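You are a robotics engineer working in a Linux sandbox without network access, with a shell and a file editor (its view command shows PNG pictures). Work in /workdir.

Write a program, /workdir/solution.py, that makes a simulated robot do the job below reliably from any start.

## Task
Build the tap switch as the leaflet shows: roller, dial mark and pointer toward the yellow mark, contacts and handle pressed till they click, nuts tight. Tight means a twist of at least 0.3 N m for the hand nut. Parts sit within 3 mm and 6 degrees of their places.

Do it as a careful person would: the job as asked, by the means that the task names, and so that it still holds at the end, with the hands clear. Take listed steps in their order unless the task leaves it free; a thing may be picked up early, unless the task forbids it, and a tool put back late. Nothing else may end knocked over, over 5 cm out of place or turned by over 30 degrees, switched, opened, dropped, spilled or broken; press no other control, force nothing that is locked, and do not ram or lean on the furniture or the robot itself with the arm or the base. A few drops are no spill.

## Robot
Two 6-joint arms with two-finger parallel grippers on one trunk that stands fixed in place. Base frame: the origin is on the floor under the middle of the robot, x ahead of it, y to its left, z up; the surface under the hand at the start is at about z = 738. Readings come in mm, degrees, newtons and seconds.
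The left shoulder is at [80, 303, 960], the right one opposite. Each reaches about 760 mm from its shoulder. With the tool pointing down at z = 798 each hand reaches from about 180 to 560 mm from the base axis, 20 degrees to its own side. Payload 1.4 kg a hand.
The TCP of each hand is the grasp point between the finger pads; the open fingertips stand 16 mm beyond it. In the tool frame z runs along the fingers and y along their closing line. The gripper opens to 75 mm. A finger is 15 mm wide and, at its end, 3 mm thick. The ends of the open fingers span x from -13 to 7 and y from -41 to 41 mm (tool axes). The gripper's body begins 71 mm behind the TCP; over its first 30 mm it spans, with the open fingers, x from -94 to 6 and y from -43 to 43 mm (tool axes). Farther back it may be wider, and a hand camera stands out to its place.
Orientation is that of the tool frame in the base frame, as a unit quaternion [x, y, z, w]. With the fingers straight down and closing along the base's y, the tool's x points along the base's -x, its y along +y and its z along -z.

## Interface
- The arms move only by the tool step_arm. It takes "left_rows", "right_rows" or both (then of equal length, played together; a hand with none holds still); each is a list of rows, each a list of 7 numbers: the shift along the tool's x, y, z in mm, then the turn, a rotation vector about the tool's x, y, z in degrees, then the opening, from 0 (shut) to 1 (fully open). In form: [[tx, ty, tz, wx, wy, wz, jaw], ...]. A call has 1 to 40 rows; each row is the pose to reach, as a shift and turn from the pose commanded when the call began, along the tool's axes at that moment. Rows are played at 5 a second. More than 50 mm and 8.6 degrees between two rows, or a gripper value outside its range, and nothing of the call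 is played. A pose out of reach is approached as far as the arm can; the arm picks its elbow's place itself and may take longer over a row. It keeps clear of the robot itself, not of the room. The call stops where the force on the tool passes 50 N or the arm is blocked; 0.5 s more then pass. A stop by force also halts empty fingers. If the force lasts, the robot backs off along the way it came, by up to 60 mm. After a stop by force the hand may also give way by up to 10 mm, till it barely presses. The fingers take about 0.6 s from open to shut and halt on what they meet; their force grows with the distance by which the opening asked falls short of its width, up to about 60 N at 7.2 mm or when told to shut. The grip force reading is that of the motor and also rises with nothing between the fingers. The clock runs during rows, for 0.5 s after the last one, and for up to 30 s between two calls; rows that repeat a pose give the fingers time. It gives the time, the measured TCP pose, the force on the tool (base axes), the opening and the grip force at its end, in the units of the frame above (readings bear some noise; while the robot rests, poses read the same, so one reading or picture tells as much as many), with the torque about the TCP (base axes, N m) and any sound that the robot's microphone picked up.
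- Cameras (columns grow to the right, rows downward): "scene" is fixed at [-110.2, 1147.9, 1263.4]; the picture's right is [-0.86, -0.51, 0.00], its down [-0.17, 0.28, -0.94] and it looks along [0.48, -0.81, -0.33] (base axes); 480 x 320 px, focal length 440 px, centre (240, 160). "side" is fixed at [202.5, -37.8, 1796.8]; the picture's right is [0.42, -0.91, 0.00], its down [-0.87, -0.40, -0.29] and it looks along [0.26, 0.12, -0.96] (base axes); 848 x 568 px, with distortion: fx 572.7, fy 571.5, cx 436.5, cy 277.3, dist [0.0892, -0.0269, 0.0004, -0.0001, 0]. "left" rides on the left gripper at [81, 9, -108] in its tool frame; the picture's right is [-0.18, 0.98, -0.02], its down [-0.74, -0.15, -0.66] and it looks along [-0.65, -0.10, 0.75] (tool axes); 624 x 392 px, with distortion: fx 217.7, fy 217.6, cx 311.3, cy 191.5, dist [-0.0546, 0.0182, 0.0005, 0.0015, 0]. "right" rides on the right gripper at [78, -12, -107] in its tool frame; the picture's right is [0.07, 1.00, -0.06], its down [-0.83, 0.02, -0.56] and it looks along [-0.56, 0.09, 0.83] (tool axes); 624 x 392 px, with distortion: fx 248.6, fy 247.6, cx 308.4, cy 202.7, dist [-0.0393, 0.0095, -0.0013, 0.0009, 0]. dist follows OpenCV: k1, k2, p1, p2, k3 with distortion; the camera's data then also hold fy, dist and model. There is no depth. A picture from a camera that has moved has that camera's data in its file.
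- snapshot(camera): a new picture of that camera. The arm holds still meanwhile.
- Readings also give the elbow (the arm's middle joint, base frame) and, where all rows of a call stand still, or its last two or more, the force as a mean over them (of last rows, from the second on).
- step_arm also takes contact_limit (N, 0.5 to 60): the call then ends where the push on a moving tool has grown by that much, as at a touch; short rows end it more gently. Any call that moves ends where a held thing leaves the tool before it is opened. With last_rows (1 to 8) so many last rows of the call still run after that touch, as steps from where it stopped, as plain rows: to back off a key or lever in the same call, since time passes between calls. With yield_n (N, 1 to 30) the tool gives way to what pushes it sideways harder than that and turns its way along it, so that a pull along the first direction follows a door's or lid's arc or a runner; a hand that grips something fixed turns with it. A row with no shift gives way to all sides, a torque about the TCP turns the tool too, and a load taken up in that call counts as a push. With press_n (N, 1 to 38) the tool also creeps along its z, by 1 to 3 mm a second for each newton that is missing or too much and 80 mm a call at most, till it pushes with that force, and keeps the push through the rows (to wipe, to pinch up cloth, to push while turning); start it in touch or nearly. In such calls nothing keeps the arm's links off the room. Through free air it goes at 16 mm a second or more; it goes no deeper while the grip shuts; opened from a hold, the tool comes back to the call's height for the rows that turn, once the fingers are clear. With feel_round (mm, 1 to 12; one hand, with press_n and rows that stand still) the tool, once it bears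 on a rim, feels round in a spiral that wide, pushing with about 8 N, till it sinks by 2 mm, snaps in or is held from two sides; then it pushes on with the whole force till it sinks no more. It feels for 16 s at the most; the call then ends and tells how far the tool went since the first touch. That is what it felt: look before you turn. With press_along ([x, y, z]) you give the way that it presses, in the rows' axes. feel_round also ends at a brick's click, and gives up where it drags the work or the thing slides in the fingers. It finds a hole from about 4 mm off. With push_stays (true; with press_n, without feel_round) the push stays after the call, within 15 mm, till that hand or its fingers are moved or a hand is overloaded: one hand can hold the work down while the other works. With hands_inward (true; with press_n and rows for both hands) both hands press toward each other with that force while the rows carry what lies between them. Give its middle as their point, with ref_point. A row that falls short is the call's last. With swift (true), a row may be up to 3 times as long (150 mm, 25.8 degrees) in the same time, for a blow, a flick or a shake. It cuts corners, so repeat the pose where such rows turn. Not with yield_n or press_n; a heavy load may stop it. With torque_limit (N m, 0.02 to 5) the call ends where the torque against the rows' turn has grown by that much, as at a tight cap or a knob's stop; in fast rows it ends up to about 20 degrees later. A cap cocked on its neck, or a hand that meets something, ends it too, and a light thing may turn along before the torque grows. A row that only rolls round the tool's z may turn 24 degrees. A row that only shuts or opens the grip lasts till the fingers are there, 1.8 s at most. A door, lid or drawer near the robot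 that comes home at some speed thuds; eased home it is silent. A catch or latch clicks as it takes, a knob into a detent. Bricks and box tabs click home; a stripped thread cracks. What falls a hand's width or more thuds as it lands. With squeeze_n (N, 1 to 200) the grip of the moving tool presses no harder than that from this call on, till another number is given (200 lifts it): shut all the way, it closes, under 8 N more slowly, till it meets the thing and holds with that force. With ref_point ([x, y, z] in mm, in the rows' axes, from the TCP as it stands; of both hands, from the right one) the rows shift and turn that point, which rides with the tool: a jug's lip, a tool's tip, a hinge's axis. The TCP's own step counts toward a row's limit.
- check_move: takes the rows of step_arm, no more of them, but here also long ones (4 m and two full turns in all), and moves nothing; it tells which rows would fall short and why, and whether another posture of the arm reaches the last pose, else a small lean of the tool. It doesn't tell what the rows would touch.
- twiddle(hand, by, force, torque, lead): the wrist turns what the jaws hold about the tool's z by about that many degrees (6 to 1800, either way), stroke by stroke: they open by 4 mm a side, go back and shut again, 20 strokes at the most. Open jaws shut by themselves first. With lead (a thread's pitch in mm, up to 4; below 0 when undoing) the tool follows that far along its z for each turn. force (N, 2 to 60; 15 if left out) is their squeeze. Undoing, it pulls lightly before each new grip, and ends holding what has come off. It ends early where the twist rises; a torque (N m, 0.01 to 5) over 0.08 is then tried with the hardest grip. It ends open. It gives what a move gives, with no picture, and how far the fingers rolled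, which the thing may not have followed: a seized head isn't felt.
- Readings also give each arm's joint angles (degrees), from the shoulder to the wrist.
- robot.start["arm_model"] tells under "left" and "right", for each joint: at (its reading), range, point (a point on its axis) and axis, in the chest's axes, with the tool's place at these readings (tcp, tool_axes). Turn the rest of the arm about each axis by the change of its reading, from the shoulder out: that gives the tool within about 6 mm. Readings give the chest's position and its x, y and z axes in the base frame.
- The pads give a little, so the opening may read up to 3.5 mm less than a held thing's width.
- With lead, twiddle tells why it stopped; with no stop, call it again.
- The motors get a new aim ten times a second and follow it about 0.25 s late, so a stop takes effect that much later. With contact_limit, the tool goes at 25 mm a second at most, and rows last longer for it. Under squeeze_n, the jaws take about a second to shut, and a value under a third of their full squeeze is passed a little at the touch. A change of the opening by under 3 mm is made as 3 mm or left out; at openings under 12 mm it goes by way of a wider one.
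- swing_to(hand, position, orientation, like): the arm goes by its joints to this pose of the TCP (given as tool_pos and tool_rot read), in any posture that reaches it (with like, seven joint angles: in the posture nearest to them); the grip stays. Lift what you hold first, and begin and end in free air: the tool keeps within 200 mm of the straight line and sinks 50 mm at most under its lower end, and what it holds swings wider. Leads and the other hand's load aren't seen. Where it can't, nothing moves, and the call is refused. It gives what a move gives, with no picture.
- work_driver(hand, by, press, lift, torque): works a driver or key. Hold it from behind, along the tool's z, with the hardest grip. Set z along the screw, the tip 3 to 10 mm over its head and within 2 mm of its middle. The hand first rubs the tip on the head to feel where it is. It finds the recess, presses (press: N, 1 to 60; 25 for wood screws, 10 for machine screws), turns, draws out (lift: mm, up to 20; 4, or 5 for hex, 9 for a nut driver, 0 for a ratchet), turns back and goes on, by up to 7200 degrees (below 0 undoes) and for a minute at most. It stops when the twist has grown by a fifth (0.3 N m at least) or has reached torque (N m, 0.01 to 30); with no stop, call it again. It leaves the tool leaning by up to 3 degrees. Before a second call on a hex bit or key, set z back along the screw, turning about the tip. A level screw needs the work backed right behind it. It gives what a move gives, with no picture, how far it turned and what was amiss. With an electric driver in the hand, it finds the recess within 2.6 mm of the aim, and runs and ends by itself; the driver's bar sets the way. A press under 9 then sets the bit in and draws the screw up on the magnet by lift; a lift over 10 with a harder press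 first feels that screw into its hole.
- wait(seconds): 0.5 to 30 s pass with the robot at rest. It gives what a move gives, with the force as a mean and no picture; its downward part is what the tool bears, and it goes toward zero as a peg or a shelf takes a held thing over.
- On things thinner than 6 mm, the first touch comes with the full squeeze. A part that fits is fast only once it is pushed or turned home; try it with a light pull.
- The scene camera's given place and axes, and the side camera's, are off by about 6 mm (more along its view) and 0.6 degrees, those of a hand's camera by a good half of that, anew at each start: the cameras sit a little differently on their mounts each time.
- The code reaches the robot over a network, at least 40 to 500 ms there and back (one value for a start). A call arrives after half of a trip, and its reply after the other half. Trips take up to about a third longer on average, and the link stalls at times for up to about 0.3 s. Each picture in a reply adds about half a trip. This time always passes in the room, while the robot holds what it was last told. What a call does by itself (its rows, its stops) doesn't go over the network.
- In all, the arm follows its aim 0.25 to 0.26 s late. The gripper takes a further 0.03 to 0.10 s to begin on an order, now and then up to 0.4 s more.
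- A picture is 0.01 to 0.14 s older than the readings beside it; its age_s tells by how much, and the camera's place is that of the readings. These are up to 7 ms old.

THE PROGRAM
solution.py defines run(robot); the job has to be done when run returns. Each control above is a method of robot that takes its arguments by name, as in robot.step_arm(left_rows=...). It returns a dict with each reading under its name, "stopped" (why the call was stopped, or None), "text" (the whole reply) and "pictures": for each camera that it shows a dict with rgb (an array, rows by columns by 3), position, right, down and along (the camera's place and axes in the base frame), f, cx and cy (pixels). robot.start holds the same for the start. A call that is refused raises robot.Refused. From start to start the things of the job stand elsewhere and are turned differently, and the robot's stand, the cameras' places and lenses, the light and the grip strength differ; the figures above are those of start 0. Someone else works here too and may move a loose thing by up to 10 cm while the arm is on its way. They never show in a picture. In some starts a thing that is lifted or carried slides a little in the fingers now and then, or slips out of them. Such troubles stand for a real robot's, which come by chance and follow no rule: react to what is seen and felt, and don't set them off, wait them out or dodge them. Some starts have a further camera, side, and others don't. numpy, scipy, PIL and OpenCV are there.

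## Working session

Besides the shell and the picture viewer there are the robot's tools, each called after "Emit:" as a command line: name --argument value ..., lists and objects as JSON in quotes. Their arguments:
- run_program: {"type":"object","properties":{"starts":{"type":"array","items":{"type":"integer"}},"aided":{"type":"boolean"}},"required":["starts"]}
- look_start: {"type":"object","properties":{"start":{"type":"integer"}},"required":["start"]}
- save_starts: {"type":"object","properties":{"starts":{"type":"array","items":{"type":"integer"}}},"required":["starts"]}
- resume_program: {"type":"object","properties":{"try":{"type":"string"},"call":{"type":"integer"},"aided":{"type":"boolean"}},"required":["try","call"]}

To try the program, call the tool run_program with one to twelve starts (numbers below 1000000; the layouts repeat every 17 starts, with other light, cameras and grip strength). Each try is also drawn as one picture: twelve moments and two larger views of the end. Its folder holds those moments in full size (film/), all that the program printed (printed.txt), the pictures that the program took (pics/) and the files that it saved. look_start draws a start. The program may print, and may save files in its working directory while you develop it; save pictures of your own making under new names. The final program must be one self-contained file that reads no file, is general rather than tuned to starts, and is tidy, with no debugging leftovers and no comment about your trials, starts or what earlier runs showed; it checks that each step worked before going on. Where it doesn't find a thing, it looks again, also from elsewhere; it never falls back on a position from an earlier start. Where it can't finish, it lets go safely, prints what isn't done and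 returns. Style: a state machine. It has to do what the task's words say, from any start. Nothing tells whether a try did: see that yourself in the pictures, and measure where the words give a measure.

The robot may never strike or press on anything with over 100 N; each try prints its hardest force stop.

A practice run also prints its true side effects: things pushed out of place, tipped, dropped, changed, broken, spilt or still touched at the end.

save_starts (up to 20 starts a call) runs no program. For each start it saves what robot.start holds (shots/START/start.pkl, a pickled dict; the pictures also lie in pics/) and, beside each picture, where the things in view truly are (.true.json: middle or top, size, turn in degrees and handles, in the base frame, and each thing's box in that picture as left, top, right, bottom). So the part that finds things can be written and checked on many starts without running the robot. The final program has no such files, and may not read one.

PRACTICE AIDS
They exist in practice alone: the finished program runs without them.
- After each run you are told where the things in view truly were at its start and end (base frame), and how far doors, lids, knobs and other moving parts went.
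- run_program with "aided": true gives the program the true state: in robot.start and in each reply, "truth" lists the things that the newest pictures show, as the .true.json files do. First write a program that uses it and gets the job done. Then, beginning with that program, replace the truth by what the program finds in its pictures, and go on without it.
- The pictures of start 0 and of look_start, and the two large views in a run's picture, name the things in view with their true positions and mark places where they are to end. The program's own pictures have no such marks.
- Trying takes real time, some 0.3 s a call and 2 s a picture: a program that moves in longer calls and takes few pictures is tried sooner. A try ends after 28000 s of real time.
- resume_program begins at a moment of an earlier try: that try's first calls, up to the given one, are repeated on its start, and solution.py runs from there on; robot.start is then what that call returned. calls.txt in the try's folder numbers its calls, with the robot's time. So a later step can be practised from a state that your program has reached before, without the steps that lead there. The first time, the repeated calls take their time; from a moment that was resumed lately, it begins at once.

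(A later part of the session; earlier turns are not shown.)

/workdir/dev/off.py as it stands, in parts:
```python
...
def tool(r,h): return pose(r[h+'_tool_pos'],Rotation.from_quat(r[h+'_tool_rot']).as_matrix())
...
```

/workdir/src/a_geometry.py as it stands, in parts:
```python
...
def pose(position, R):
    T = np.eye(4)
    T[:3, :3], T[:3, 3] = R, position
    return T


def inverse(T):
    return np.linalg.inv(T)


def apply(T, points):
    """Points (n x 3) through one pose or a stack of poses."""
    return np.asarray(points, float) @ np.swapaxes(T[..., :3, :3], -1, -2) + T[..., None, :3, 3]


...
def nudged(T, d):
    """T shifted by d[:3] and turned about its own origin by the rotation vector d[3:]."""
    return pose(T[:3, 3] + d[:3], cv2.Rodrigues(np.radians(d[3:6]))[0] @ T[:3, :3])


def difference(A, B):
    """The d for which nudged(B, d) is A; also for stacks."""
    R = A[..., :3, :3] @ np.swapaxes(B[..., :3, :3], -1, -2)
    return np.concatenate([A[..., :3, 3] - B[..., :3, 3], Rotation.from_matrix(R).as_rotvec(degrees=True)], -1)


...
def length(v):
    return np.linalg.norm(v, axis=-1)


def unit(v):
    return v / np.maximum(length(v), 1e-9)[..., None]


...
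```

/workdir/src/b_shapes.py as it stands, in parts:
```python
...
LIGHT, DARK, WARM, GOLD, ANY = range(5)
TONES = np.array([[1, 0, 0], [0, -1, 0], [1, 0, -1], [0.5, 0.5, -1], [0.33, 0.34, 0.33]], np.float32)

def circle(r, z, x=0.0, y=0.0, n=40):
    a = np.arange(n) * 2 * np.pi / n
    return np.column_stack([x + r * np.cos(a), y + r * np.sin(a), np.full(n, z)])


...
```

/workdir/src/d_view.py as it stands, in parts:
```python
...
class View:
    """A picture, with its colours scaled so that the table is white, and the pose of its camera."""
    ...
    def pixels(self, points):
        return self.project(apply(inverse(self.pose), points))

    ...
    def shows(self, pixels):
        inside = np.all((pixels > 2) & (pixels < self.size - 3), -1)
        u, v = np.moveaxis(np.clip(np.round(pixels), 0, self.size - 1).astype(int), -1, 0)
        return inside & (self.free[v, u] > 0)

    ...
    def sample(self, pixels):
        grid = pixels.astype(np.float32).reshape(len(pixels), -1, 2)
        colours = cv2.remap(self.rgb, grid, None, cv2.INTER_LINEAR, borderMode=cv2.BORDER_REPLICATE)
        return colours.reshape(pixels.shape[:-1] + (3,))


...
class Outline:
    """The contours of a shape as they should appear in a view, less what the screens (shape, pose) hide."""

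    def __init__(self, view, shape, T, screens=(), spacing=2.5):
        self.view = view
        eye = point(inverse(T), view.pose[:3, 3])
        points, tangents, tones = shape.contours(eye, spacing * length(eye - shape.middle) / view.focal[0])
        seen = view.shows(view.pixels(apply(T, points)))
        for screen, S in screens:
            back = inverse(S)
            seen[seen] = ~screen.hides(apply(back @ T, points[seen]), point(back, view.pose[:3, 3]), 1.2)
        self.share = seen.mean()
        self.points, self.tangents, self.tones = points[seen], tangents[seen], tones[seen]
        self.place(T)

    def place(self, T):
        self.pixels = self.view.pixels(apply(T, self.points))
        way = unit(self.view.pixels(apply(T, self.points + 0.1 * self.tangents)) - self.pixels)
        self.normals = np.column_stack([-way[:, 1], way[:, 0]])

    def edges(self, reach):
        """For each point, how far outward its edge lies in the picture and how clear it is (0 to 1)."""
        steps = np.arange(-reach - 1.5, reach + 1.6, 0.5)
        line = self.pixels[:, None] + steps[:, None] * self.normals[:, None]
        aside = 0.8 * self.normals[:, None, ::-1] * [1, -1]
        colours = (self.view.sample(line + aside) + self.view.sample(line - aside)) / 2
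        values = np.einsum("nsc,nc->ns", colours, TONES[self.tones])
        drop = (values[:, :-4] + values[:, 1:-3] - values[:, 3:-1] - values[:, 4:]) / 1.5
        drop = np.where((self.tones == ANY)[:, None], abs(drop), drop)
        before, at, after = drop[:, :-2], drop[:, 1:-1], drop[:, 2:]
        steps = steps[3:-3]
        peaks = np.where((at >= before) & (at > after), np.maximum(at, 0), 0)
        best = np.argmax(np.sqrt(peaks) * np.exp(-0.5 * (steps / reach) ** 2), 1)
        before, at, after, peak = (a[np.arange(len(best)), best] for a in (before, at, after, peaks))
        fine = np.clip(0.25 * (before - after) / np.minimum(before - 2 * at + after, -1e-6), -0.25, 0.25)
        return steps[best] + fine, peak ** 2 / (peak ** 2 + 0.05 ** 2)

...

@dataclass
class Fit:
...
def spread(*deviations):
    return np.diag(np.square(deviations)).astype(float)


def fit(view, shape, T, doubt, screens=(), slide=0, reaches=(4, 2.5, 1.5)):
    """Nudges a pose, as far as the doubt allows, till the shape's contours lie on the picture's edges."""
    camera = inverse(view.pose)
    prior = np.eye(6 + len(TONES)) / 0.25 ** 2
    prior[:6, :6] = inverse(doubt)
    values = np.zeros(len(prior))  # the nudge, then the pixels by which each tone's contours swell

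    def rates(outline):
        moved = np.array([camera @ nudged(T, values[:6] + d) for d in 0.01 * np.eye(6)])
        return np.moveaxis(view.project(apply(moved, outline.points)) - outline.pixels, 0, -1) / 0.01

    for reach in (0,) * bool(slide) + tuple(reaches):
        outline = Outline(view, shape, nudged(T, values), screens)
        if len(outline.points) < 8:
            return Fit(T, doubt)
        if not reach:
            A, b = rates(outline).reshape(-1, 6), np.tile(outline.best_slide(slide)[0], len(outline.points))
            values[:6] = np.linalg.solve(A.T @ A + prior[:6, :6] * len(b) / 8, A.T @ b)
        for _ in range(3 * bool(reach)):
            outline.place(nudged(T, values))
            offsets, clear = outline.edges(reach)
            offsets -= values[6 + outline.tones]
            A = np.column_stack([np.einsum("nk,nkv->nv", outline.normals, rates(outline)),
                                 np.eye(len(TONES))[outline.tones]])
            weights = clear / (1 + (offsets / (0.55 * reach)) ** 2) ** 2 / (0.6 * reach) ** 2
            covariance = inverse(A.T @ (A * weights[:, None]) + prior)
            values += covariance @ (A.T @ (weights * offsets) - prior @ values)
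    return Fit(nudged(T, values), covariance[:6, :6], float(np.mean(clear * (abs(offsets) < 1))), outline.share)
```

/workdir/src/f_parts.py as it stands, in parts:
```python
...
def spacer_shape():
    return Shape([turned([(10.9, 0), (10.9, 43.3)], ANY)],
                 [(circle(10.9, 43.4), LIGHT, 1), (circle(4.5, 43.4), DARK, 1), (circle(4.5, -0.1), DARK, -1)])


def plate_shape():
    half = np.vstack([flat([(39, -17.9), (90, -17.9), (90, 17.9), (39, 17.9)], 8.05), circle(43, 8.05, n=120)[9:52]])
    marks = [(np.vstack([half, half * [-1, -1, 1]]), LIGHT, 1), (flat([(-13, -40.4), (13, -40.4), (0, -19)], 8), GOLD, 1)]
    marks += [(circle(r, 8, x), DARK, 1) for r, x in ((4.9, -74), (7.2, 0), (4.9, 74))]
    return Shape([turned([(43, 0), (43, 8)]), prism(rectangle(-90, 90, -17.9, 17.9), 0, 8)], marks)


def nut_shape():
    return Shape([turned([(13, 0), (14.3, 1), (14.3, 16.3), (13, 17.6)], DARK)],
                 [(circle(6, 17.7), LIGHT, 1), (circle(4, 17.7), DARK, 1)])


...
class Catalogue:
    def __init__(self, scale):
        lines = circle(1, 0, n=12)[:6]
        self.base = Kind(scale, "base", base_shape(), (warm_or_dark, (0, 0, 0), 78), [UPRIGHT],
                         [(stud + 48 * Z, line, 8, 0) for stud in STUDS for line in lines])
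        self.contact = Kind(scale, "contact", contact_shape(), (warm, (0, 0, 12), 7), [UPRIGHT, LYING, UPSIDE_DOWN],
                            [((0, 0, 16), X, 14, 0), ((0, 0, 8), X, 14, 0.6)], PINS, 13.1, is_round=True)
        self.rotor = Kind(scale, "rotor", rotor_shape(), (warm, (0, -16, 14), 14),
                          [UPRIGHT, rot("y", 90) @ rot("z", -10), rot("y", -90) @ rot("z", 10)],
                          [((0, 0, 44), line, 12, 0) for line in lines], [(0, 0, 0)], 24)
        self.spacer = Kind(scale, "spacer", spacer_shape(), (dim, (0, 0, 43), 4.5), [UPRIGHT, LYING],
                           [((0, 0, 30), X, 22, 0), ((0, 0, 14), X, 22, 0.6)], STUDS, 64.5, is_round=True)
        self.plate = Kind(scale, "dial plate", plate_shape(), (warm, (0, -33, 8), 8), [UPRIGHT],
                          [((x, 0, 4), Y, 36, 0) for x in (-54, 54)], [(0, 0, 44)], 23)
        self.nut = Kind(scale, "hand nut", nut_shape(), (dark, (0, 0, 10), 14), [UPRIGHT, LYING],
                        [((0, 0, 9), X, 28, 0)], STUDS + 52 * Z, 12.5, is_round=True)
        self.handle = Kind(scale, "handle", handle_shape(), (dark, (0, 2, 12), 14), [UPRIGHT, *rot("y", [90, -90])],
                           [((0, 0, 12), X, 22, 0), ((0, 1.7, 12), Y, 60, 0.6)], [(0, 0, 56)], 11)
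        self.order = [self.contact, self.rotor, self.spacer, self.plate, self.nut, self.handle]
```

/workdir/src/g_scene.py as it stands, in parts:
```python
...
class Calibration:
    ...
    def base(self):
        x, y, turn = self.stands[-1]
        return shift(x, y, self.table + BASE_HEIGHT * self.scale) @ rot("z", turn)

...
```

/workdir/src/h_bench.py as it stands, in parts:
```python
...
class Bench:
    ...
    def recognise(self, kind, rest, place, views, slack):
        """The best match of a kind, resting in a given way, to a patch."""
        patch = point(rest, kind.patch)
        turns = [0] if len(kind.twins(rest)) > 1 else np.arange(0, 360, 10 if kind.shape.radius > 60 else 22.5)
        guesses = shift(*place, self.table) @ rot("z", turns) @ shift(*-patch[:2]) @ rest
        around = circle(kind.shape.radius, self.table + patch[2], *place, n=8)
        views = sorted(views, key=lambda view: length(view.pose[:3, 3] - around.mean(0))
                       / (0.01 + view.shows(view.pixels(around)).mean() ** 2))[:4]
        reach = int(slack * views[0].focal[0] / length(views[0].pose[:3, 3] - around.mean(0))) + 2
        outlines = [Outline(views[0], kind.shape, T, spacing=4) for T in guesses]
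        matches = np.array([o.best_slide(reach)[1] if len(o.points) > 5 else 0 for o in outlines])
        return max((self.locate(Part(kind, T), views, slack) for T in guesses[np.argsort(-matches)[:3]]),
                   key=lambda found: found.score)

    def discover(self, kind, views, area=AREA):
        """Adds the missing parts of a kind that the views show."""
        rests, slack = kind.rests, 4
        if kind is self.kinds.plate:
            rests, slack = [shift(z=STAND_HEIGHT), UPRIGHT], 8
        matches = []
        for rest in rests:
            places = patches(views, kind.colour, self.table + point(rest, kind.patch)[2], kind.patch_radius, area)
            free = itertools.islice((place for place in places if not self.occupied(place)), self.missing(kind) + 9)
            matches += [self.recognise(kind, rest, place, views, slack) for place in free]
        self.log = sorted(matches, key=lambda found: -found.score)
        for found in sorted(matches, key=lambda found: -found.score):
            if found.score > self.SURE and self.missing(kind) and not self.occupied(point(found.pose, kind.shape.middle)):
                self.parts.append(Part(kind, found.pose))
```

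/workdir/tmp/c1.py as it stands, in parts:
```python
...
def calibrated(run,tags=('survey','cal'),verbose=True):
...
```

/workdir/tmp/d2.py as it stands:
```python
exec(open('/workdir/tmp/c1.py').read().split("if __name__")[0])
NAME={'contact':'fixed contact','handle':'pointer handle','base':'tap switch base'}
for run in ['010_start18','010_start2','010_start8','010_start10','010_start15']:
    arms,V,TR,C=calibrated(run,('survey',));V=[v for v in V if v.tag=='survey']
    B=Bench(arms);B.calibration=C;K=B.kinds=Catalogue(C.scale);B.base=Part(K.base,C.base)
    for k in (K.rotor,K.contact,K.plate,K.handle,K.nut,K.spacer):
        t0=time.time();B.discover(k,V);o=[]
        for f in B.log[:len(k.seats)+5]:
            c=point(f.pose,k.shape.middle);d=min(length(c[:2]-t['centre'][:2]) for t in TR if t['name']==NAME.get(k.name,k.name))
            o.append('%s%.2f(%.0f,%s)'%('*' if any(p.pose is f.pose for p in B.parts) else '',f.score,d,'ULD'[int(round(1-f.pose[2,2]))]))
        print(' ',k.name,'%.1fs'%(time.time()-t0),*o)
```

View /workdir/tmp/a.png

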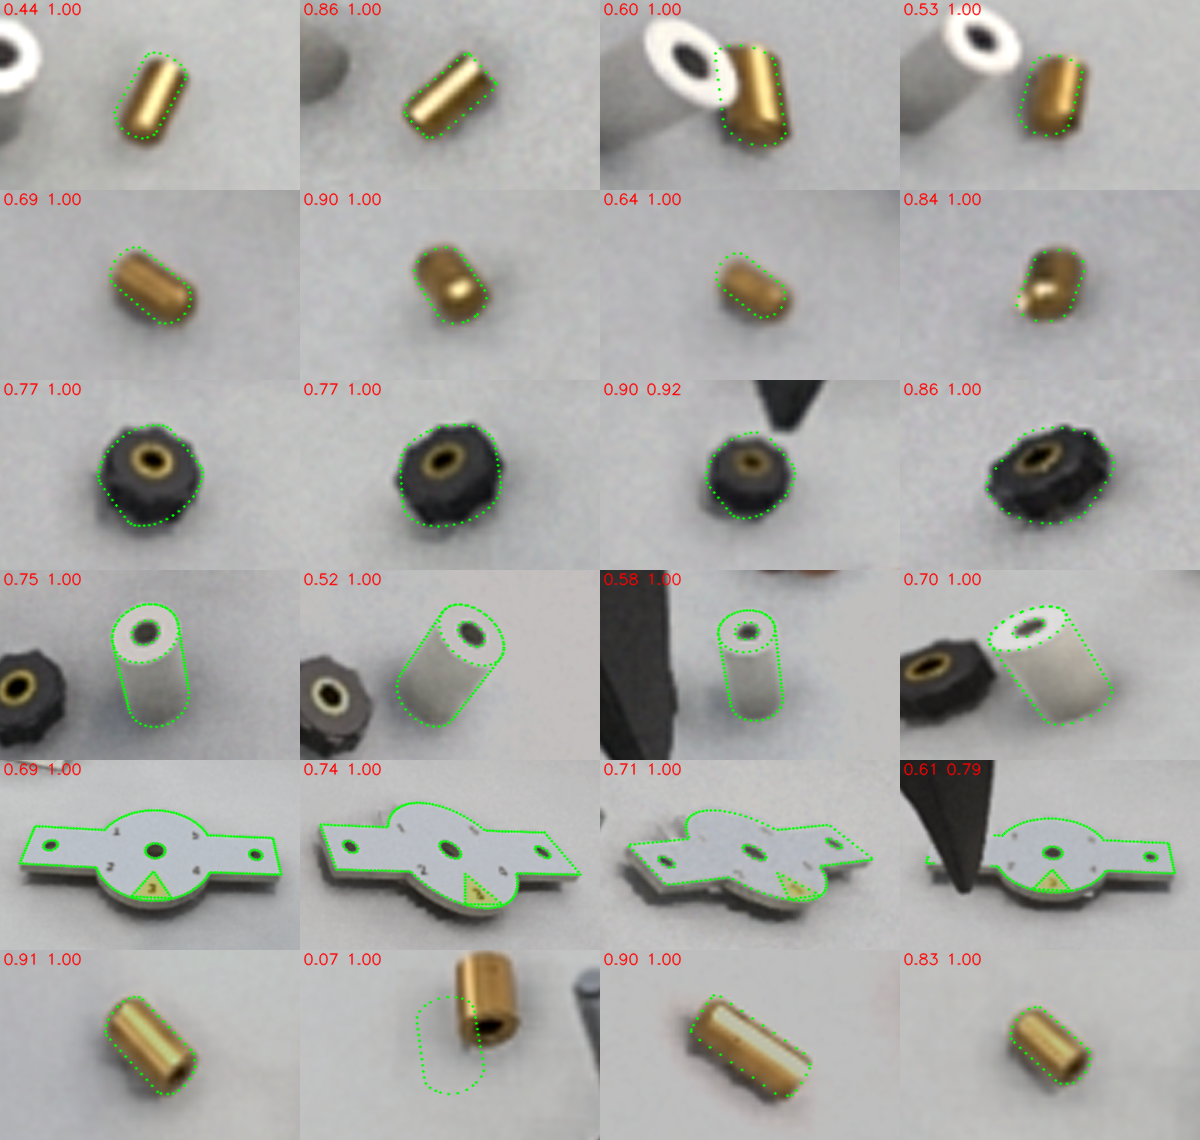

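```bash
cd /workdir && python3 - <<'E'
p='/workdir/src/b_shapes.py';s=open(p).read()
s=s.replace("[0.5, 0.5, -1], [0.33, 0.34, 0.33]]","[0.2, 0.55, -1], [0, 0, 0]]")
open(p,'w').write(s)
p='/workdir/src/d_view.py';s=open(p).read()
a=s.index("    def edges");b=s.index("@dataclass")
s=s[:a]+'''    def contrast(self, steps):
        """Steps of colour from outside to inside (... x points x 3), measured by each point's tone."""
        return np.where(self.tones == ANY, 0.6 * length(steps), (steps * TONES[self.tones]).sum(-1))

    def edges(self, reach):
        """For each point, how far outward its edge lies in the picture and how clear it is (0 to 1)."""
        steps = np.arange(-reach - 1.5, reach + 1.6, 0.5)
        line = self.pixels + steps[:, None, None] * self.normals
        colours = self.view.sample(line + 0.8 * self.ways) + self.view.sample(line - 0.8 * self.ways)
        drop = self.contrast((colours[:-4] + colours[1:-3] - colours[3:-1] - colours[4:]) / 3).T
        before, at, after = drop[:, :-2], drop[:, 1:-1], drop[:, 2:]
        steps = steps[3:-3]
        peaks = np.where((at >= before) & (at > after), np.maximum(at, 0), 0)
        best = np.argmax(np.sqrt(peaks) * np.exp(-0.5 * (steps / reach) ** 2), 1)
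        before, at, after, peak = (a[np.arange(len(best)), best] for a in (before, at, after, peaks))
        fine = np.clip(0.25 * (before - after) / np.minimum(before - 2 * at + after, -1e-6), -0.25, 0.25)
        return steps[best] + fine, peak ** 2 / (peak ** 2 + 0.05 ** 2)

    def slopes(self, spots):
        """The contrast across the contours and along them, with the points put on these pixels."""
        across, along = (self.contrast(self.view.sample(spots - 1.5 * d) - self.view.sample(spots + 1.5 * d))
                         for d in (self.normals, self.ways))
        return np.maximum(across, 0), abs(along)

    def best_slide(self, reach):
        """The slide across the picture with which the contours meet the most edges, and that share."""
        steps = np.arange(-reach, reach + 1, 1 if reach < 6 else 2)
        slides = np.stack(np.meshgrid(steps, steps), -1).reshape(-1, 2)
        spots = self.pixels + slides[:, None]
        across, along = self.slopes(spots)
        scores = (across / (across + along + 0.06) * self.view.shows(spots)).mean(1)
        best = np.argmax(scores * (1 - 0.05 * (length(slides) / max(reach, 1)) ** 2))
        return slides[best], scores[best]


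'''+s[b:]
s=s.replace('''        way = unit(self.view.pixels(apply(T, self.points + 0.1 * self.tangents)) - self.pixels)
        self.normals = np.column_stack([-way[:, 1], way[:, 0]])''','''        self.ways = unit(self.view.pixels(apply(T, self.points + 0.1 * self.tangents)) - self.pixels)
        self.normals = self.ways[:, ::-1] * [-1, 1]''')
s=s.replace("screens=(), spacing=2.5):","screens=(), most=1000, spacing=2.5):")
s=s.replace('''        self.share = seen.mean()
''','''        self.share, seen = seen.mean(), np.flatnonzero(seen)[::1 + seen.sum() // most]
''')
s=s.replace("outline = Outline(view, shape, nudged(T, values), screens)","outline = Outline(view, shape, nudged(T, values), screens, 1000 if reach else 150)")
s=s.replace('''    return Fit(nudged(T, values), covariance[:6, :6], float(np.mean(clear * (abs(offsets) < 1))), outline.share)''','''    across, along = outline.slopes(outline.pixels + offsets[:, None] * outline.normals)
    score = np.mean(clear * (abs(offsets) < 1.1) * (along < 0.55 * across + 0.015))
    return Fit(nudged(T, values), covariance[:6, :6], float(score), outline.share)''')
open(p,'w').write(s)
p='/workdir/src/f_parts.py';s=open(p).read()
s=s.replace("half * [-1, -1, 1]]), LIGHT, 1)","half * [-1, -1, 1]]), ANY, 1)").replace("(circle(10.9, 43.4), LIGHT, 1)","(circle(10.9, 43.4), ANY, 1)").replace("(dark, (0, 2, 12), 14)","(dark, (0, 6, 12), 18)")
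s=s.replace("[(circle(6, 17.7), LIGHT, 1), (circle(4, 17.7), DARK, 1)])","[(circle(r, z), tone, side) for r, tone in ((6, LIGHT), (4, DARK)) for z, side in ((17.7, 1), (-0.1, -1))])")
open(p,'w').write(s)
p='/workdir/src/h_bench.py';s=open(p).read()
s=s.replace("rests, slack = kind.rests, 4","rests, slack = kind.rests, 2 + kind.shape.radius / 5").replace("Outline(views[0], kind.shape, T, spacing=4)","Outline(views[0], kind.shape, T, most=120)")
open(p,'w').write(s)
E
python3 tmp/d2.py; cat > tmp/c2.py <<'E'
exec(open('/workdir/tmp/c1.py').read().split("if __name__")[0])
for tags in(('survey',),('survey','cal')):
  arms,V,TR,C=calibrated('010_start2',tags)
  sh=Catalogue(C.scale).base.shape
  for a in arms: print(a.errors,difference(a.eye,np.eye(4)))
  for v in V:
    f=fit(v,sh,C.base,spread(20,20,20,4,4,4),(),20,(6,4,2.5,1.5));print(v.tag,v.arm.hand,v.pose[:3,3],'%.2f %.2f'%(f.score,f.share),difference(f.pose,C.base),np.sqrt(np.diag(f.doubt)))
E
python3 tmp/c2.py | head -32
```

```text
010_start18 12 10 scale 0.971 0.969 table -6.1 [2.   0.17 0.56] t 1.0
  rotor 5.5s *0.74(2,U) 0.33(21,L) 0.29(124,L) 0.28(23,L) 0.27(295,U) 0.21(119,L)
  contact 2.8s *0.96(1,L) *0.96(1,L) 0.96(1,L) 0.96(0,L) *0.96(1,L) 0.96(3,L) *0.95(3,L) 0.94(3,L) *0.93(1,L) *0.93(3,L) 0.93(3,L)
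  dial plate 3.5s *0.93(2,U) 0.91(2,U) 0.24(478,U) 0.24(353,U) 0.24(338,U) 0.22(491,U)
  handle 4.7s *0.86(1,U) 0.52(2,L) 0.45(19,L) 0.44(394,L) 0.43(356,L) 0.40(401,L)
  hand nut 2.2s *0.85(2,U) *0.85(1,U) 0.50(4,L) 0.45(0,L) 0.33(268,L) 0.30(362,L) 0.29(300,L)
  spacer 2.3s *0.87(2,U) *0.75(2,U) 0.46(137,L) 0.43(143,L) 0.41(376,L) 0.41(206,L) 0.40(372,L)
010_start2 12 10 scale 1.036 1.012 table -6.1 [-4.66 -6.38  0.42] t 1.0
  rotor 5.9s *0.72(8,U) 0.27(17,L) 0.26(456,L) 0.26(17,L) 0.25(452,U) 0.23(443,L)
  contact 3.0s *0.92(7,L) *0.91(9,L) *0.89(8,L) *0.89(5,L) *0.88(6,L) *0.67(7,L) 0.67(7,L) 0.39(347,U) 0.38(347,U) 0.37(64,U) 0.37(90,L)
  dial plate 4.5s *0.93(13,U) 0.88(12,U) 0.26(278,U) 0.23(418,U) 0.23(274,U) 0.23(340,U)
  handle 5.5s *0.89(15,U) 0.54(14,L) 0.53(185,L) 0.47(183,L) 0.46(15,L) 0.32(412,L)
  hand nut 2.5s *0.88(12,U) *0.88(7,U) 0.41(14,L) 0.40(9,L) 0.31(374,L) 0.30(360,L) 0.20(365,U)
  spacer 2.5s *0.74(6,U) *0.71(7,U) 0.52(370,L) 0.50(368,L) 0.45(407,L) 0.44(406,L) 0.43(407,L)
010_start8 12 10 scale 0.930 0.933 table -1.3 [-0.84  0.31  0.01] t 0.9
  rotor 5.8s *0.71(2,U) 0.29(17,L) 0.27(340,L) 0.25(17,L) 0.24(285,U) 0.24(294,L)
  contact 3.0s *0.96(4,L) 0.96(4,L) *0.96(3,L) 0.96(2,L) *0.94(1,L) 0.94(1,L) *0.93(2,L) *0.92(3,L) *0.92(1,L) 0.92(1,L) 0.91(3,L)
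  dial plate 4.5s *0.93(2,U) 0.93(1,U) 0.26(394,U) 0.25(343,U) 0.24(360,U) 0.23(493,U)
  handle 5.4s *0.84(2,U) 0.59(2,L) 0.48(176,L) 0.42(170,L) 0.41(217,L) 0.41(190,L)
  hand nut 2.3s *0.88(3,U) *0.85(3,U) 0.52(4,L) 0.47(3,L) 0.36(337,L) 0.33(386,L) 0.27(253,L)
  spacer 2.4s *0.79(3,U) *0.76(2,U) 0.46(344,L) 0.45(355,L) 0.45(260,L) 0.43(337,L) 0.42(349,L)
010_start10 12 9 scale 1.069 1.075 table -2.5 [ 1.45 -9.08 -0.71] t 0.9
  rotor 6.4s *0.75(9,U) 0.29(34,L) 0.22(42,L) 0.21(25,L) 0.19(173,L) 0.19(159,U)
  contact 2.6s *0.94(11,L) 0.94(11,L) *0.94(8,L) *0.92(9,L) *0.92(8,L) 0.92(8,L) *0.91(10,L) *0.87(10,L) 0.51(8,U) 0.37(95,U) 0.35(158,L)
  dial plate 3.4s *0.68(9,U) 0.64(9,U) 0.26(302,U) 0.24(197,U) 0.23(242,U) 0.22(170,U)
  handle 4.9s *0.89(12,U) 0.57(483,L) 0.57(482,L) 0.54(546,L) 0.54(546,L) 0.47(149,L)
  hand nut 2.3s *0.90(8,U) *0.86(8,U) 0.47(287,L) 0.47(13,L) 0.43(8,L) 0.34(415,L) 0.33(269,L)
  spacer 1.4s *0.63(9,U) *0.58(9,U) 0.57(242,L) 0.53(241,L) 0.51(254,L) 0.51(241,L) 0.48(242,U)
010_start15 12 11 scale 0.973 0.968 table -5.8 [-4.9  -0.79  0.02] t 1.0
  rotor 6.3s *0.68(7,U) 0.31(25,L) 0.28(447,L) 0.28(476,L) 0.25(19,L) 0.25(460,U)
  contact 2.9s *0.92(8,L) *0.92(5,L) *0.91(7,L) 0.89(6,L) *0.88(6,L) 0.88(6,L) *0.86(8,L) *0.64(4,L) 0.59(5,L) 0.43(64,U) 0.42(11,D)
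  dial plate 4.4s *0.94(5,U) 0.93(5,U) 0.25(277,U) 0.24(264,U) 0.24(185,U) 0.24(445,U)
  handle 5.1s *0.87(7,U) 0.56(230,L) 0.51(6,L) 0.46(6,L) 0.46(175,L) 0.44(318,L)
  hand nut 2.2s *0.88(6,U) *0.71(2,U) 0.51(9,L) 0.50(8,L) 0.39(410,L) 0.32(270,U) 0.31(338,L)
  spacer 2.0s *0.84(7,U) *0.82(8,U) 0.43(399,L) 0.41(345,L) 0.40(358,L) 0.40(394,L) 0.38(393,U)
010_start2 12 10 scale 1.036 1.012 table -6.1 [-4.66 -6.38  0.42] t 1.1
[-1.55  6.73  3.9  -0.3  -1.03  0.03  0.01  1.98  0.2   1.41 -0.64 -3.12  1.25  0.07 -0.93 -0.14 -0.13 -0.03] [  87.07    3.64 -109.77  -26.87  -32.27   88.8 ]
[ 1.55 -6.73  1.8  -0.04 -0.84  0.02  0.    2.5  -0.59  3.97 -1.85 -3.1   0.85 -0.05 -4.33 -0.14 -0.16 -0.03] [  82.24   -9.97 -106.29  -28.04  -26.12   79.64]
survey left [ 209.25  385.28 1112.55] 0.71 1.00 [ 4.28 -5.15 -4.87 -0.47  0.36 -0.39] [1.33 1.9  1.49 0.29 0.27 0.29]
survey left [ 312.21  383.23 1085.06] 0.70 0.78 [ 1.64 -5.14 -3.07  0.04  0.15 -0.22] [0.9  1.82 1.33 0.28 0.25 0.24]
survey left [ 428.08  362.41 1040.01] 0.86 0.09 [ 0.59 -9.13 -5.13  0.24  0.92 -1.16] [ 6.24 11.99 10.04  1.9   2.62  2.13]
survey left [ 407.67  113.74 1039.54] 0.86 0.56 [-0.02  0.74  0.04 -0.17 -0.33  0.06] [0.32 0.35 0.66 0.19 0.2  0.15]
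survey left [ 311.66  134.95 1084.85] 0.80 1.00 [ 0.52 -0.67 -0.25 -0.16 -0.07 -0.11] [0.46 0.45 0.72 0.23 0.23 0.16]
survey left [ 208.15  130.23 1114.45] 0.75 0.52 [ 1.86 -1.7  -2.61 -0.15  0.32 -0.19] [1.78 1.43 2.12 0.51 0.43 0.38]
cal left [ 422.02    7.49 1045.65] 0.85 0.96 [-5.85  0.19  3.48 -0.77 -0.01 -0.25] [0.15 0.11 0.39 0.16 0.17 0.09]
cal left [ 460.73   35.57 1052.32] 0.89 0.82 [-5.01  2.72  2.04 -0.38  0.29 -0.06] [0.13 0.16 0.48 0.23 0.25 0.09]
cal left [545.1  191.25 959.28] 0.79 1.00 [-6.84 -3.21  2.25 -0.65  0.15 -0.2 ] [0.09 0.5  0.43 0.12 0.12 0.08]
cal left [ 443.97    7.63 1054.53] 0.87 0.98 [-4.41  1.77  1.63 -0.75 -0.14  0.03] [0.13 0.1  0.41 0.17 0.18 0.08]
cal left [ 305.52 -140.92  960.84] 0.81 0.95 [-0.41  5.65  3.23 -0.32 -0.57  0.42] [0.35 0.12 0.34 0.11 0.16 0.11]
cal left [403.11  24.59 969.83] 0.81 0.96 [-0.    2.45  4.17 -0.39 -0.43  0.06] [0.13 0.1  0.24 0.11 0.12 0.08]
cal left [292.36 -15.39 967.48] 0.79 1.00 [-1.59  0.75  3.73 -0.44 -0.4   0.06] [0.31 0.12 0.29 0.14 0.14 0.14]
survey right [ 212.94 -405.89 1117.1 ] 0.76 0.44 [ 5.27  5.34 -6.59  0.93  0.42 -0.14] [3.   3.69 3.8  0.6  0.77 0.26]
survey right [ 317.   -404.88 1089.17] 0.80 1.00 [-1.92  1.56 -1.03 -0.04  0.11 -0.01] [0.63 1.04 1.03 0.17 0.19 0.1 ]
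survey right [ 431.1  -385.56 1045.9 ] 0.84 0.47 [ 3.64  0.27 -0.76 -0.17 -0.66 -0.18] [0.48 1.1  1.12 0.18 0.24 0.1 ]
survey right [ 413.18 -137.65 1039.73] 0.88 0.77 [13.43 -4.32  4.16 -0.09 -1.17 -0.75] [0.19 0.1  0.4  0.12 0.15 0.08]
survey right [ 318.14 -156.71 1086.05] 0.87 0.98 [-1.14 -0.61  1.1   0.1  -0.19 -0.08] [0.4  0.18 0.64 0.17 0.23 0.11]
survey right [ 216.25 -156.46 1116.74] 0.83 0.76 [-0.33  0.43  0.35  0.04  0.34  0.25] [1.06 0.29 1.21 0.3  0.32 0.21]
cal right [ 417.26  -89.24 1052.48] 0.88 0.99 [-9.5   0.78  3.59  0.04  0.1  -0.13] [0.12 0.06 0.35 0.13 0.15 0.07]
cal right [ 429.17 -138.91 1041.81] 0.87 0.82 [-5.5  -8.45  2.47  0.07  0.57 -0.31] [0.14 0.09 0.4  0.17 0.22 0.07]
cal right [ 555.13 -317.27  961.01] 0.85 0.98 [-9.   -0.78  1.11  0.45  0.31  0.06] [0.08 0.39 0.36 0.11 0.1  0.07]
cal right [364.71  28.44 912.45] 0.82 0.91 [-7.46 -3.34  3.31 -0.28 -0.37 -0.15] [0.13 0.08 0.13 0.07 0.09 0.08]
cal right [ 476.64 -187.51 1048.33] 0.92 0.96 [ 0.44 -7.28 -0.17  0.01 -0.18 -0.39] [0.09 0.17 0.45 0.15 0.14 0.05]
cal right [382.   -72.21 972.53] 0.84 0.93 [12.93 -2.86  5.62  0.11 -1.11 -0.49] [0.14 0.05 0.2  0.09 0.12 0.07]
cal right [ 378.18 -263.47  971.29] 0.82 1.00 [-4.29 -0.85  5.73  0.34  0.08 -0.13] [0.24 0.31 0.37 0.1  0.11 0.06]
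010_start2 26 22 scale 1.024 1.012 table -2.4 [-11.83  -6.71   0.25] t 2.0
[-1.38  2.7   1.96  0.04 -1.12 -0.08 -0.02  2.    0.07  1.73 -0.67 -3.04  2.33  0.63 -2.78  0.05 -0.03 -0.06] [  87.07    3.64 -109.77  -26.87  -32.27   88.8 ]
[ 1.38 -2.7   1.63 -0.18 -1.42  0.03  0.01  2.51 -0.22  4.1  -1.71 -3.01  3.24 -0.88 -0.34 -0.13 -0.22  0.01] [  82.24   -9.97 -106.29  -28.04  -26.12   79.64]
```

```bash
cd /workdir && cat > tmp/c3.py <<'E'
exec(open('/workdir/tmp/c1.py').read().split("if __name__")[0])
for run in ('010_start2','010_start15'):
  arms,V,TR,C=calibrated(run)
  S,log=pickle.load(open(f'/workdir/runs/{run}/log.pkl','rb'));log=[l for l in log if l[0]!='eye']
  sh=Catalogue(C.scale).base.shape;q0=0
  for v,(tag,h,pic,q,rd,w,tr) in zip(V,log):
    e0=inverse(tool(S,h))@View(S['pictures'][h]).pose
    f=fit(v,sh,C.base,spread(20,20,20,4,4,4),(),20,(6,4,2.5,1.5));print(v.tag[:3],h[0],'%.2f'%(f.share),difference(f.pose,C.base).round(1),difference(View(pic).pose,rd@e0).round(1),pic.get('age_s'),q.round(0),(q-q0).round(0));q0=q
E
python3 tmp/c3.py
```

```text
010_start2 26 22 scale 1.024 1.012 table -2.4 [-11.83  -6.71   0.25] t 2.1
sur l 1.00 [ 4.  -4.6 -4.2 -0.4  0.6 -0.4] [-0.2 -0.4 -0.2  0.1 -0.1  0. ] 0.022 [16.  5. 95. 80.  0. 16.] [16.  5. 95. 80.  0. 16.]
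sur l 0.78 [ 1.6 -4.5 -2.9  0.1  0.3 -0.3] [-0.1 -0.2  0.  -0.  -0.1 -0. ] 0.049 [12. 20. 76. 69. -3. 12.] [ -4.  15. -19. -10.  -3.  -4.]
sur l 0.09 [ 1.5 -8.2 -5.8  0.4  1.  -1.2] [-0.2 -0.2  0.1  0.  -0.1  0. ] 0.042 [ 7. 42. 48. 65. -3.  7.] [ -5.  22. -28.  -5.  -0.  -5.]
sur l 0.56 [ 1.2 -0.2 -1.8  0.1 -0.1 -0. ] [-0.4 -1.1  0.3  0.  -0.1 -0.1] 0.031 [-23.  50.  34.  73.  10. -21.] [-30.   8. -14.   8.  13. -28.]
sur l 1.00 [ 0.9 -1.7 -1.6  0.1  0.1 -0.2] [ 0.1 -0.2 -0.2 -0.  -0.1 -0.1] 0.033 [-24.  28.  65.  74.   6. -24.] [ -2. -23.  31.   1.  -4.  -3.]
sur l 0.52 [ 1.9 -2.8 -3.8  0.1  0.5 -0.2] [ 0.1 -0.5  0.2  0.  -0.  -0. ] 0.03 [-31.  13.  85.  82.   0. -31.] [ -7. -14.  20.   8.  -6.  -8.]
cal l 0.96 [-0.9 -1.1  1.6 -0.1  0.  -0.1] [-0.1  0.3 -0.1  0.  -0.   0. ] 0.042 [-57.  32.  92.  33.  27. 104.] [-25.  18.   7. -49.  27. 136.]
cal l 0.82 [-0.6  0.3  0.7 -0.1  0.2 -0. ] [ 0.3 -0.1  0.2  0.1 -0.   0. ] 0.04 [ -17.   34.   87.   35.  -27. -103.] [  40.    2.   -4.    2.  -54. -208.]
cal l 1.00 [-0.7 -1.3 -1.7 -0.1  0.4 -0.3] [-0.2  0.1 -0.2 -0.1  0.1 -0.1] 0.054 [-23.  42.  64.  56. -30.  86.] [ -6.   8. -24.  20.  -4. 190.]
cal l 0.98 [ 0.4  1.2  0.1 -0.1  0.   0.1] [-0.1  0.4  0.2  0.   0.  -0.1] 0.021 [-54.  61.  29.  77.  21.  71.] [-31.  19. -34.  21.  52. -15.]
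cal l 0.95 [ 1.   1.  -0.6  0.  -0.5  0.3] [ 0.3 -0.2  0.1  0.1  0.  -0. ] 0.049 [-51.  43.  62.  56.  30. -86.] [   3.  -18.   33.  -21.    9. -157.]
cal l 0.96 [ 2.4  1.2  1.2 -0.1 -0.3 -0. ] [ 0.1 -0.2  0.2 -0.   0.1  0. ] 0.028 [-29.  63.  32.  63. -10. -29.] [ 22.  20. -30.   7. -40.  57.]
cal l 1.00 [-0.7 -1.6 -0.3 -0.1 -0.3 -0.1] [ 0.1 -0.5  0.4  0.1 -0.   0. ] 0.051 [-41.  27.  89.  31.  12. -47.] [-12. -36.  58. -32.  22. -18.]
sur r 0.44 [ 5.1  5.9 -6.8  1.1  0.3 -0.1] [0.1 0.1 0.  0.  0.1 0.1] 0.054 [-16.   5.  96.  80.  -0. -16.] [ 25. -22.   6.  49. -12.  31.]
sur r 1.00 [ 0.1  2.5 -2.   0.1 -0.1  0.1] [ 0.   0.1 -0.2 -0.1 -0.1  0.1] 0.038 [-12.  20.  76.  70.   3. -12.] [  4.  15. -20. -10.   3.   4.]
sur r 0.47 [ 7.7  1.2 -2.  -0.1 -0.8 -0.1] [-0.   0.5 -0.  -0.  -0.   0. ] 0.04 [-7. 42. 47. 66.  3. -7.] [  5.  22. -29.  -4.  -0.   5.]
sur r 0.77 [16.9 -2.6  1.5 -0.3 -1.3 -0.6] [ 0.1  0.3 -0.4 -0.   0.   0. ] 0.053 [23. 51. 33. 74. -9. 21.] [ 30.   8. -14.   8. -12.  28.]
sur r 0.98 [ 0.3  0.4 -1.5 -0.1 -0.3 -0. ] [ 0.1  0.2 -0.1 -0.1  0.   0. ] 0.035 [25. 28. 65. 74. -6. 24.] [  2. -23.  32.   1.   3.   3.]
sur r 0.76 [-1.1  0.4 -1.8 -0.3  0.2  0.3] [-0.2 -0.1 -0.1 -0.   0.   0.1] 0.039 [31. 13. 85. 82. -0. 31.] [  6. -15.  20.   8.   6.   7.]
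cal r 0.99 [-0.5  1.   2.5 -0.3 -0.  -0. ] [ 0.   0.  -0.3 -0.1  0.1  0. ] 0.032 [ 50.  21. 106.  33. -30. -95.] [  19.    8.   21.  -49.  -30. -126.]
cal r 0.82 [-1.2 -0.9  1.2 -0.   0.6 -0.2] [ 0.3  0.2  0.2  0.1 -0.   0.1] 0.031 [  4.  18. 110.  28.  26. 106.] [-46.  -3.   3.  -5.  56. 201.]
cal r 0.98 [-1.6  1.5 -2.1  0.5  0.3  0.1] [-0.2 -0.   0.   0.  -0.2  0.1] 0.03 [   7.   35.   75.   61.   35. -105.] [   2.   17.  -34.   33.    9. -211.]
cal r 0.91 [-3.1 -0.  -1.7 -0.6 -0.5 -0.1] [ 0.4  1.  -0.  -0.   0.   0. ] 0.05 [ 38.  36.  82.  44. -31.  88.] [ 32.   1.   7. -17. -66. 193.]
cal r 0.96 [ 3.9 -0.3  0.3 -0.  -0.2 -0.3] [ 0.2  0.4 -0.1  0.  -0.   0.1] 0.053 [-0. 51. 55. 70. 35. 66.] [-39.  15. -27.  26.  66. -22.]
cal r 0.93 [17.2 -3.   3.1 -0.2 -1.3 -0.4] [-0.2  0.4 -0.4 -0.   0.   0. ] 0.026 [ 39.  65.  28.  76. -22.   9.] [ 39.  14. -28.   7. -57. -57.]
cal r 1.00 [ 0.9 -0.9  1.1  0.2  0.   0. ] [-0.6  0.4 -0.1 -0.1 -0.  -0. ] 0.037 [ 24.  10. 113.  23.   8. -42.] [-15. -55.  86. -54.  30. -52.]
010_start15 26 24 scale 0.971 0.968 table -1.4 [-8.67 -0.47  0.19] t 1.8
sur l 0.90 [-0.2  0.1 -0.8 -0.1  0.7  0. ] [-0.3  0.3 -0.3 -0.  -0.1 -0.1] 0.097 [16.  5. 95. 80.  0. 16.] [16.  5. 95. 80.  0. 16.]
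sur l 1.00 [-0.2 -0.7 -0.3 -0.1  0.2 -0.1] [-0.2  0.1 -0.2 -0.  -0.1 -0. ] 0.091 [12. 20. 75. 70. -3. 12.] [ -4.  15. -20. -10.  -4.  -4.]
sur l 0.62 [ 1.5 -2.7 -1.8 -0.4 -0.1 -0.3] [-0.4 -0.1 -0.2 -0.  -0.1 -0.1] 0.106 [ 8. 42. 48. 65. -3.  7.] [ -5.  22. -28.  -4.   0.  -5.]
sur l 1.00 [ 3.4 -2.7  0.3  0.2 -0.6 -0.4] [-0.3  0.4  0.2  0.  -0.   0. ] 0.096 [-23.  50.  33.  74.   9. -21.] [-30.   8. -15.   9.  12. -28.]
sur l 0.91 [-0.7 -0.8 -1.6  0.3  0.3 -0.1] [-0.3 -0.1 -0.2  0.  -0.1 -0. ] 0.08 [-24.  27.  65.  74.   6. -24.] [ -2. -23.  33.  -0.  -3.  -3.]
sur l 0.31 [ 1.9 -3.5 -4.8  0.6  1.   0.1] [-0.  -0.1 -0.2  0.  -0.  -0.1] 0.085 [-31.  13.  85.  82.   0. -31.] [ -6. -14.  20.   8.  -6.  -7.]
cal l 0.99 [-0.5  0.1  0.  -0.1  0.4  0. ] [-0.   0.1  0.2  0.   0.  -0. ] 0.083 [-55.  41.  72.  49.  31.  90.] [-24.  28. -13. -33.  31. 121.]
cal l 1.00 [ 5.3 -4.5  4.4  0.3 -0.6 -0.7] [ 0.  -0.3  0.2  0.1 -0.   0. ] 0.082 [ -9.  64.  30.  75. -34. -78.] [  46.   22.  -42.   27.  -65. -168.]
cal l 1.00 [ 0.1 -1.  -0.7 -0.2  0.2 -0.2] [ 0.5 -0.  -0.2 -0.   0.  -0.1] 0.106 [-22.  33.  77.  44. -25.  72.] [-13. -31.  47. -31.   9. 150.]
cal l 0.97 [-1.8 -0.2 -0.4  0.1 -0.   0.1] [-0.2  0.2 -0.4  0.1 -0.  -0. ] 0.084 [-43.  61.  36.  69.  32. -94.] [ -21.   28.  -41.   24.   57. -165.]
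cal l 1.00 [ 0.9  0.6  0.5 -0.1 -0.   0.2] [-0.1  0.1 -0.3  0.  -0.   0. ] 0.088 [-36.  26.  87.  32.   8. -42.] [  8. -34.  51. -37. -24.  51.]
cal l 1.00 [ 0.3  0.2  0.5 -0.1  0.1  0.1] [-0.2 -0.  -0.1  0.1 -0.1  0. ] 0.1 [-12.  38.  77.  44. -29. -98.] [ 24.  12. -10.  12. -37. -55.]
cal l 1.00 [ 0.4  0.6  0.6  0.3 -0.  -0.1] [ 0.1  0.4 -0.3  0.  -0.  -0.1] 0.087 [-43.  54.  35.  74.   9.  64.] [-31.  16. -42.  30.  38. 161.]
sur r 0.70 [ 2.4  2.  -2.7 -0.2  0.6 -0.2] [ 0.6  0.1 -0.3 -0.   0.  -0. ] 0.087 [-16.   5.  95.  80.  -0. -15.] [ 27. -49.  60.   6.  -9. -79.]
sur r 1.00 [ 1.5  2.5 -2.1  0.   0.2  0.2] [ 0.6  0.2 -0.3  0.   0.1 -0.1] 0.102 [-12.  20.  76.  70.   3. -11.] [  4.  15. -19. -10.   3.   4.]
sur r 0.60 [ 0.5  2.9 -2.3  0.3 -0.3  0. ] [ 0.4  0.5 -0.1 -0.   0.1 -0. ] 0.106 [-7. 42. 48. 65.  3. -7.] [  4.  22. -28.  -5.   0.   5.]
sur r 0.86 [ 2.3 -0.  -0.1  0.2 -0.3  0. ] [ 0.2  0.4 -0.5 -0.   0.1  0. ] 0.1 [23. 51. 31. 75. -9. 21.] [ 30.   9. -17.  10. -12.  28.]
sur r 0.95 [ 1.2  1.3 -2.2 -0.   0.1  0.2] [ 0.7  0.1 -0.1 -0.   0.1 -0. ] 0.081 [25. 28. 63. 75. -6. 24.] [  2. -23.  33.  -0.   3.   3.]
sur r 0.51 [ 4.5  1.6 -6.3 -0.2  0.4  0.1] [ 0.4 -0.2 -0.3 -0.   0.1  0. ] 0.085 [31. 13. 85. 82. -0. 31.] [  6. -15.  22.   7.   6.   7.]
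cal r 1.00 [-0.5  1.2  2.5 -0.   0.4  0. ] [-0.6  0.6 -1.  -0.  -0.   0. ] 0.084 [ 50.  30.  88.  42. -30. -96.] [  19.   17.    3.  -40.  -30. -127.]
cal r 1.00 [-0.   1.3 -1.2  0.4  0.1 -0.1] [-0.3  0.3 -0.  -0.1  0.   0. ] 0.097 [   9.   46.   54.   69.   34. -102.] [-40.  16. -34.  27.  63.  -6.]
cal r 1.00 [ 0.8  1.4 -0.9  0.3 -0.   0. ] [ 0.3 -0.  -0.4  0.  -0.   0.1] 0.099 [ 23.  17. 100.  28.   7.  20.] [ 14. -29.  46. -42. -26. 122.]
cal r 0.95 [ 0.9  0.   0.8 -0.4 -0.1  0.1] [ 0.  -0.2 -0.5  0.1  0.1 -0. ] 0.1 [  9.  65.  33.  77.  29. 100.] [-14.  48. -67.  49.  22.  80.]
cal r 1.00 [-0.8 -0.7  0.1 -0.3 -0.5 -0.1] [ 0.3 -0.2  0.2  0.   0.1  0. ] 0.093 [ 46.  43.  59.  65. -33.  97.] [ 38. -22.  26. -12. -62.  -3.]
cal r 0.98 [-0.2 -1.5  0.5 -0.2  0.2 -0.1] [-0.  -0.1 -0.2 -0.   0.  -0. ] 0.081 [ 44.  61.  36.  72. -22. -66.] [  -2.   18.  -23.    8.   11. -162.]
cal r 1.00 [-0.8 -1.3  0.5  0.2  0.3 -0.1] [ 0.1  0.2 -0.8  0.  -0.   0. ] 0.104 [ 6. 34. 80. 48. 31. 92.] [-38. -27.  44. -25.  53. 157.]
```

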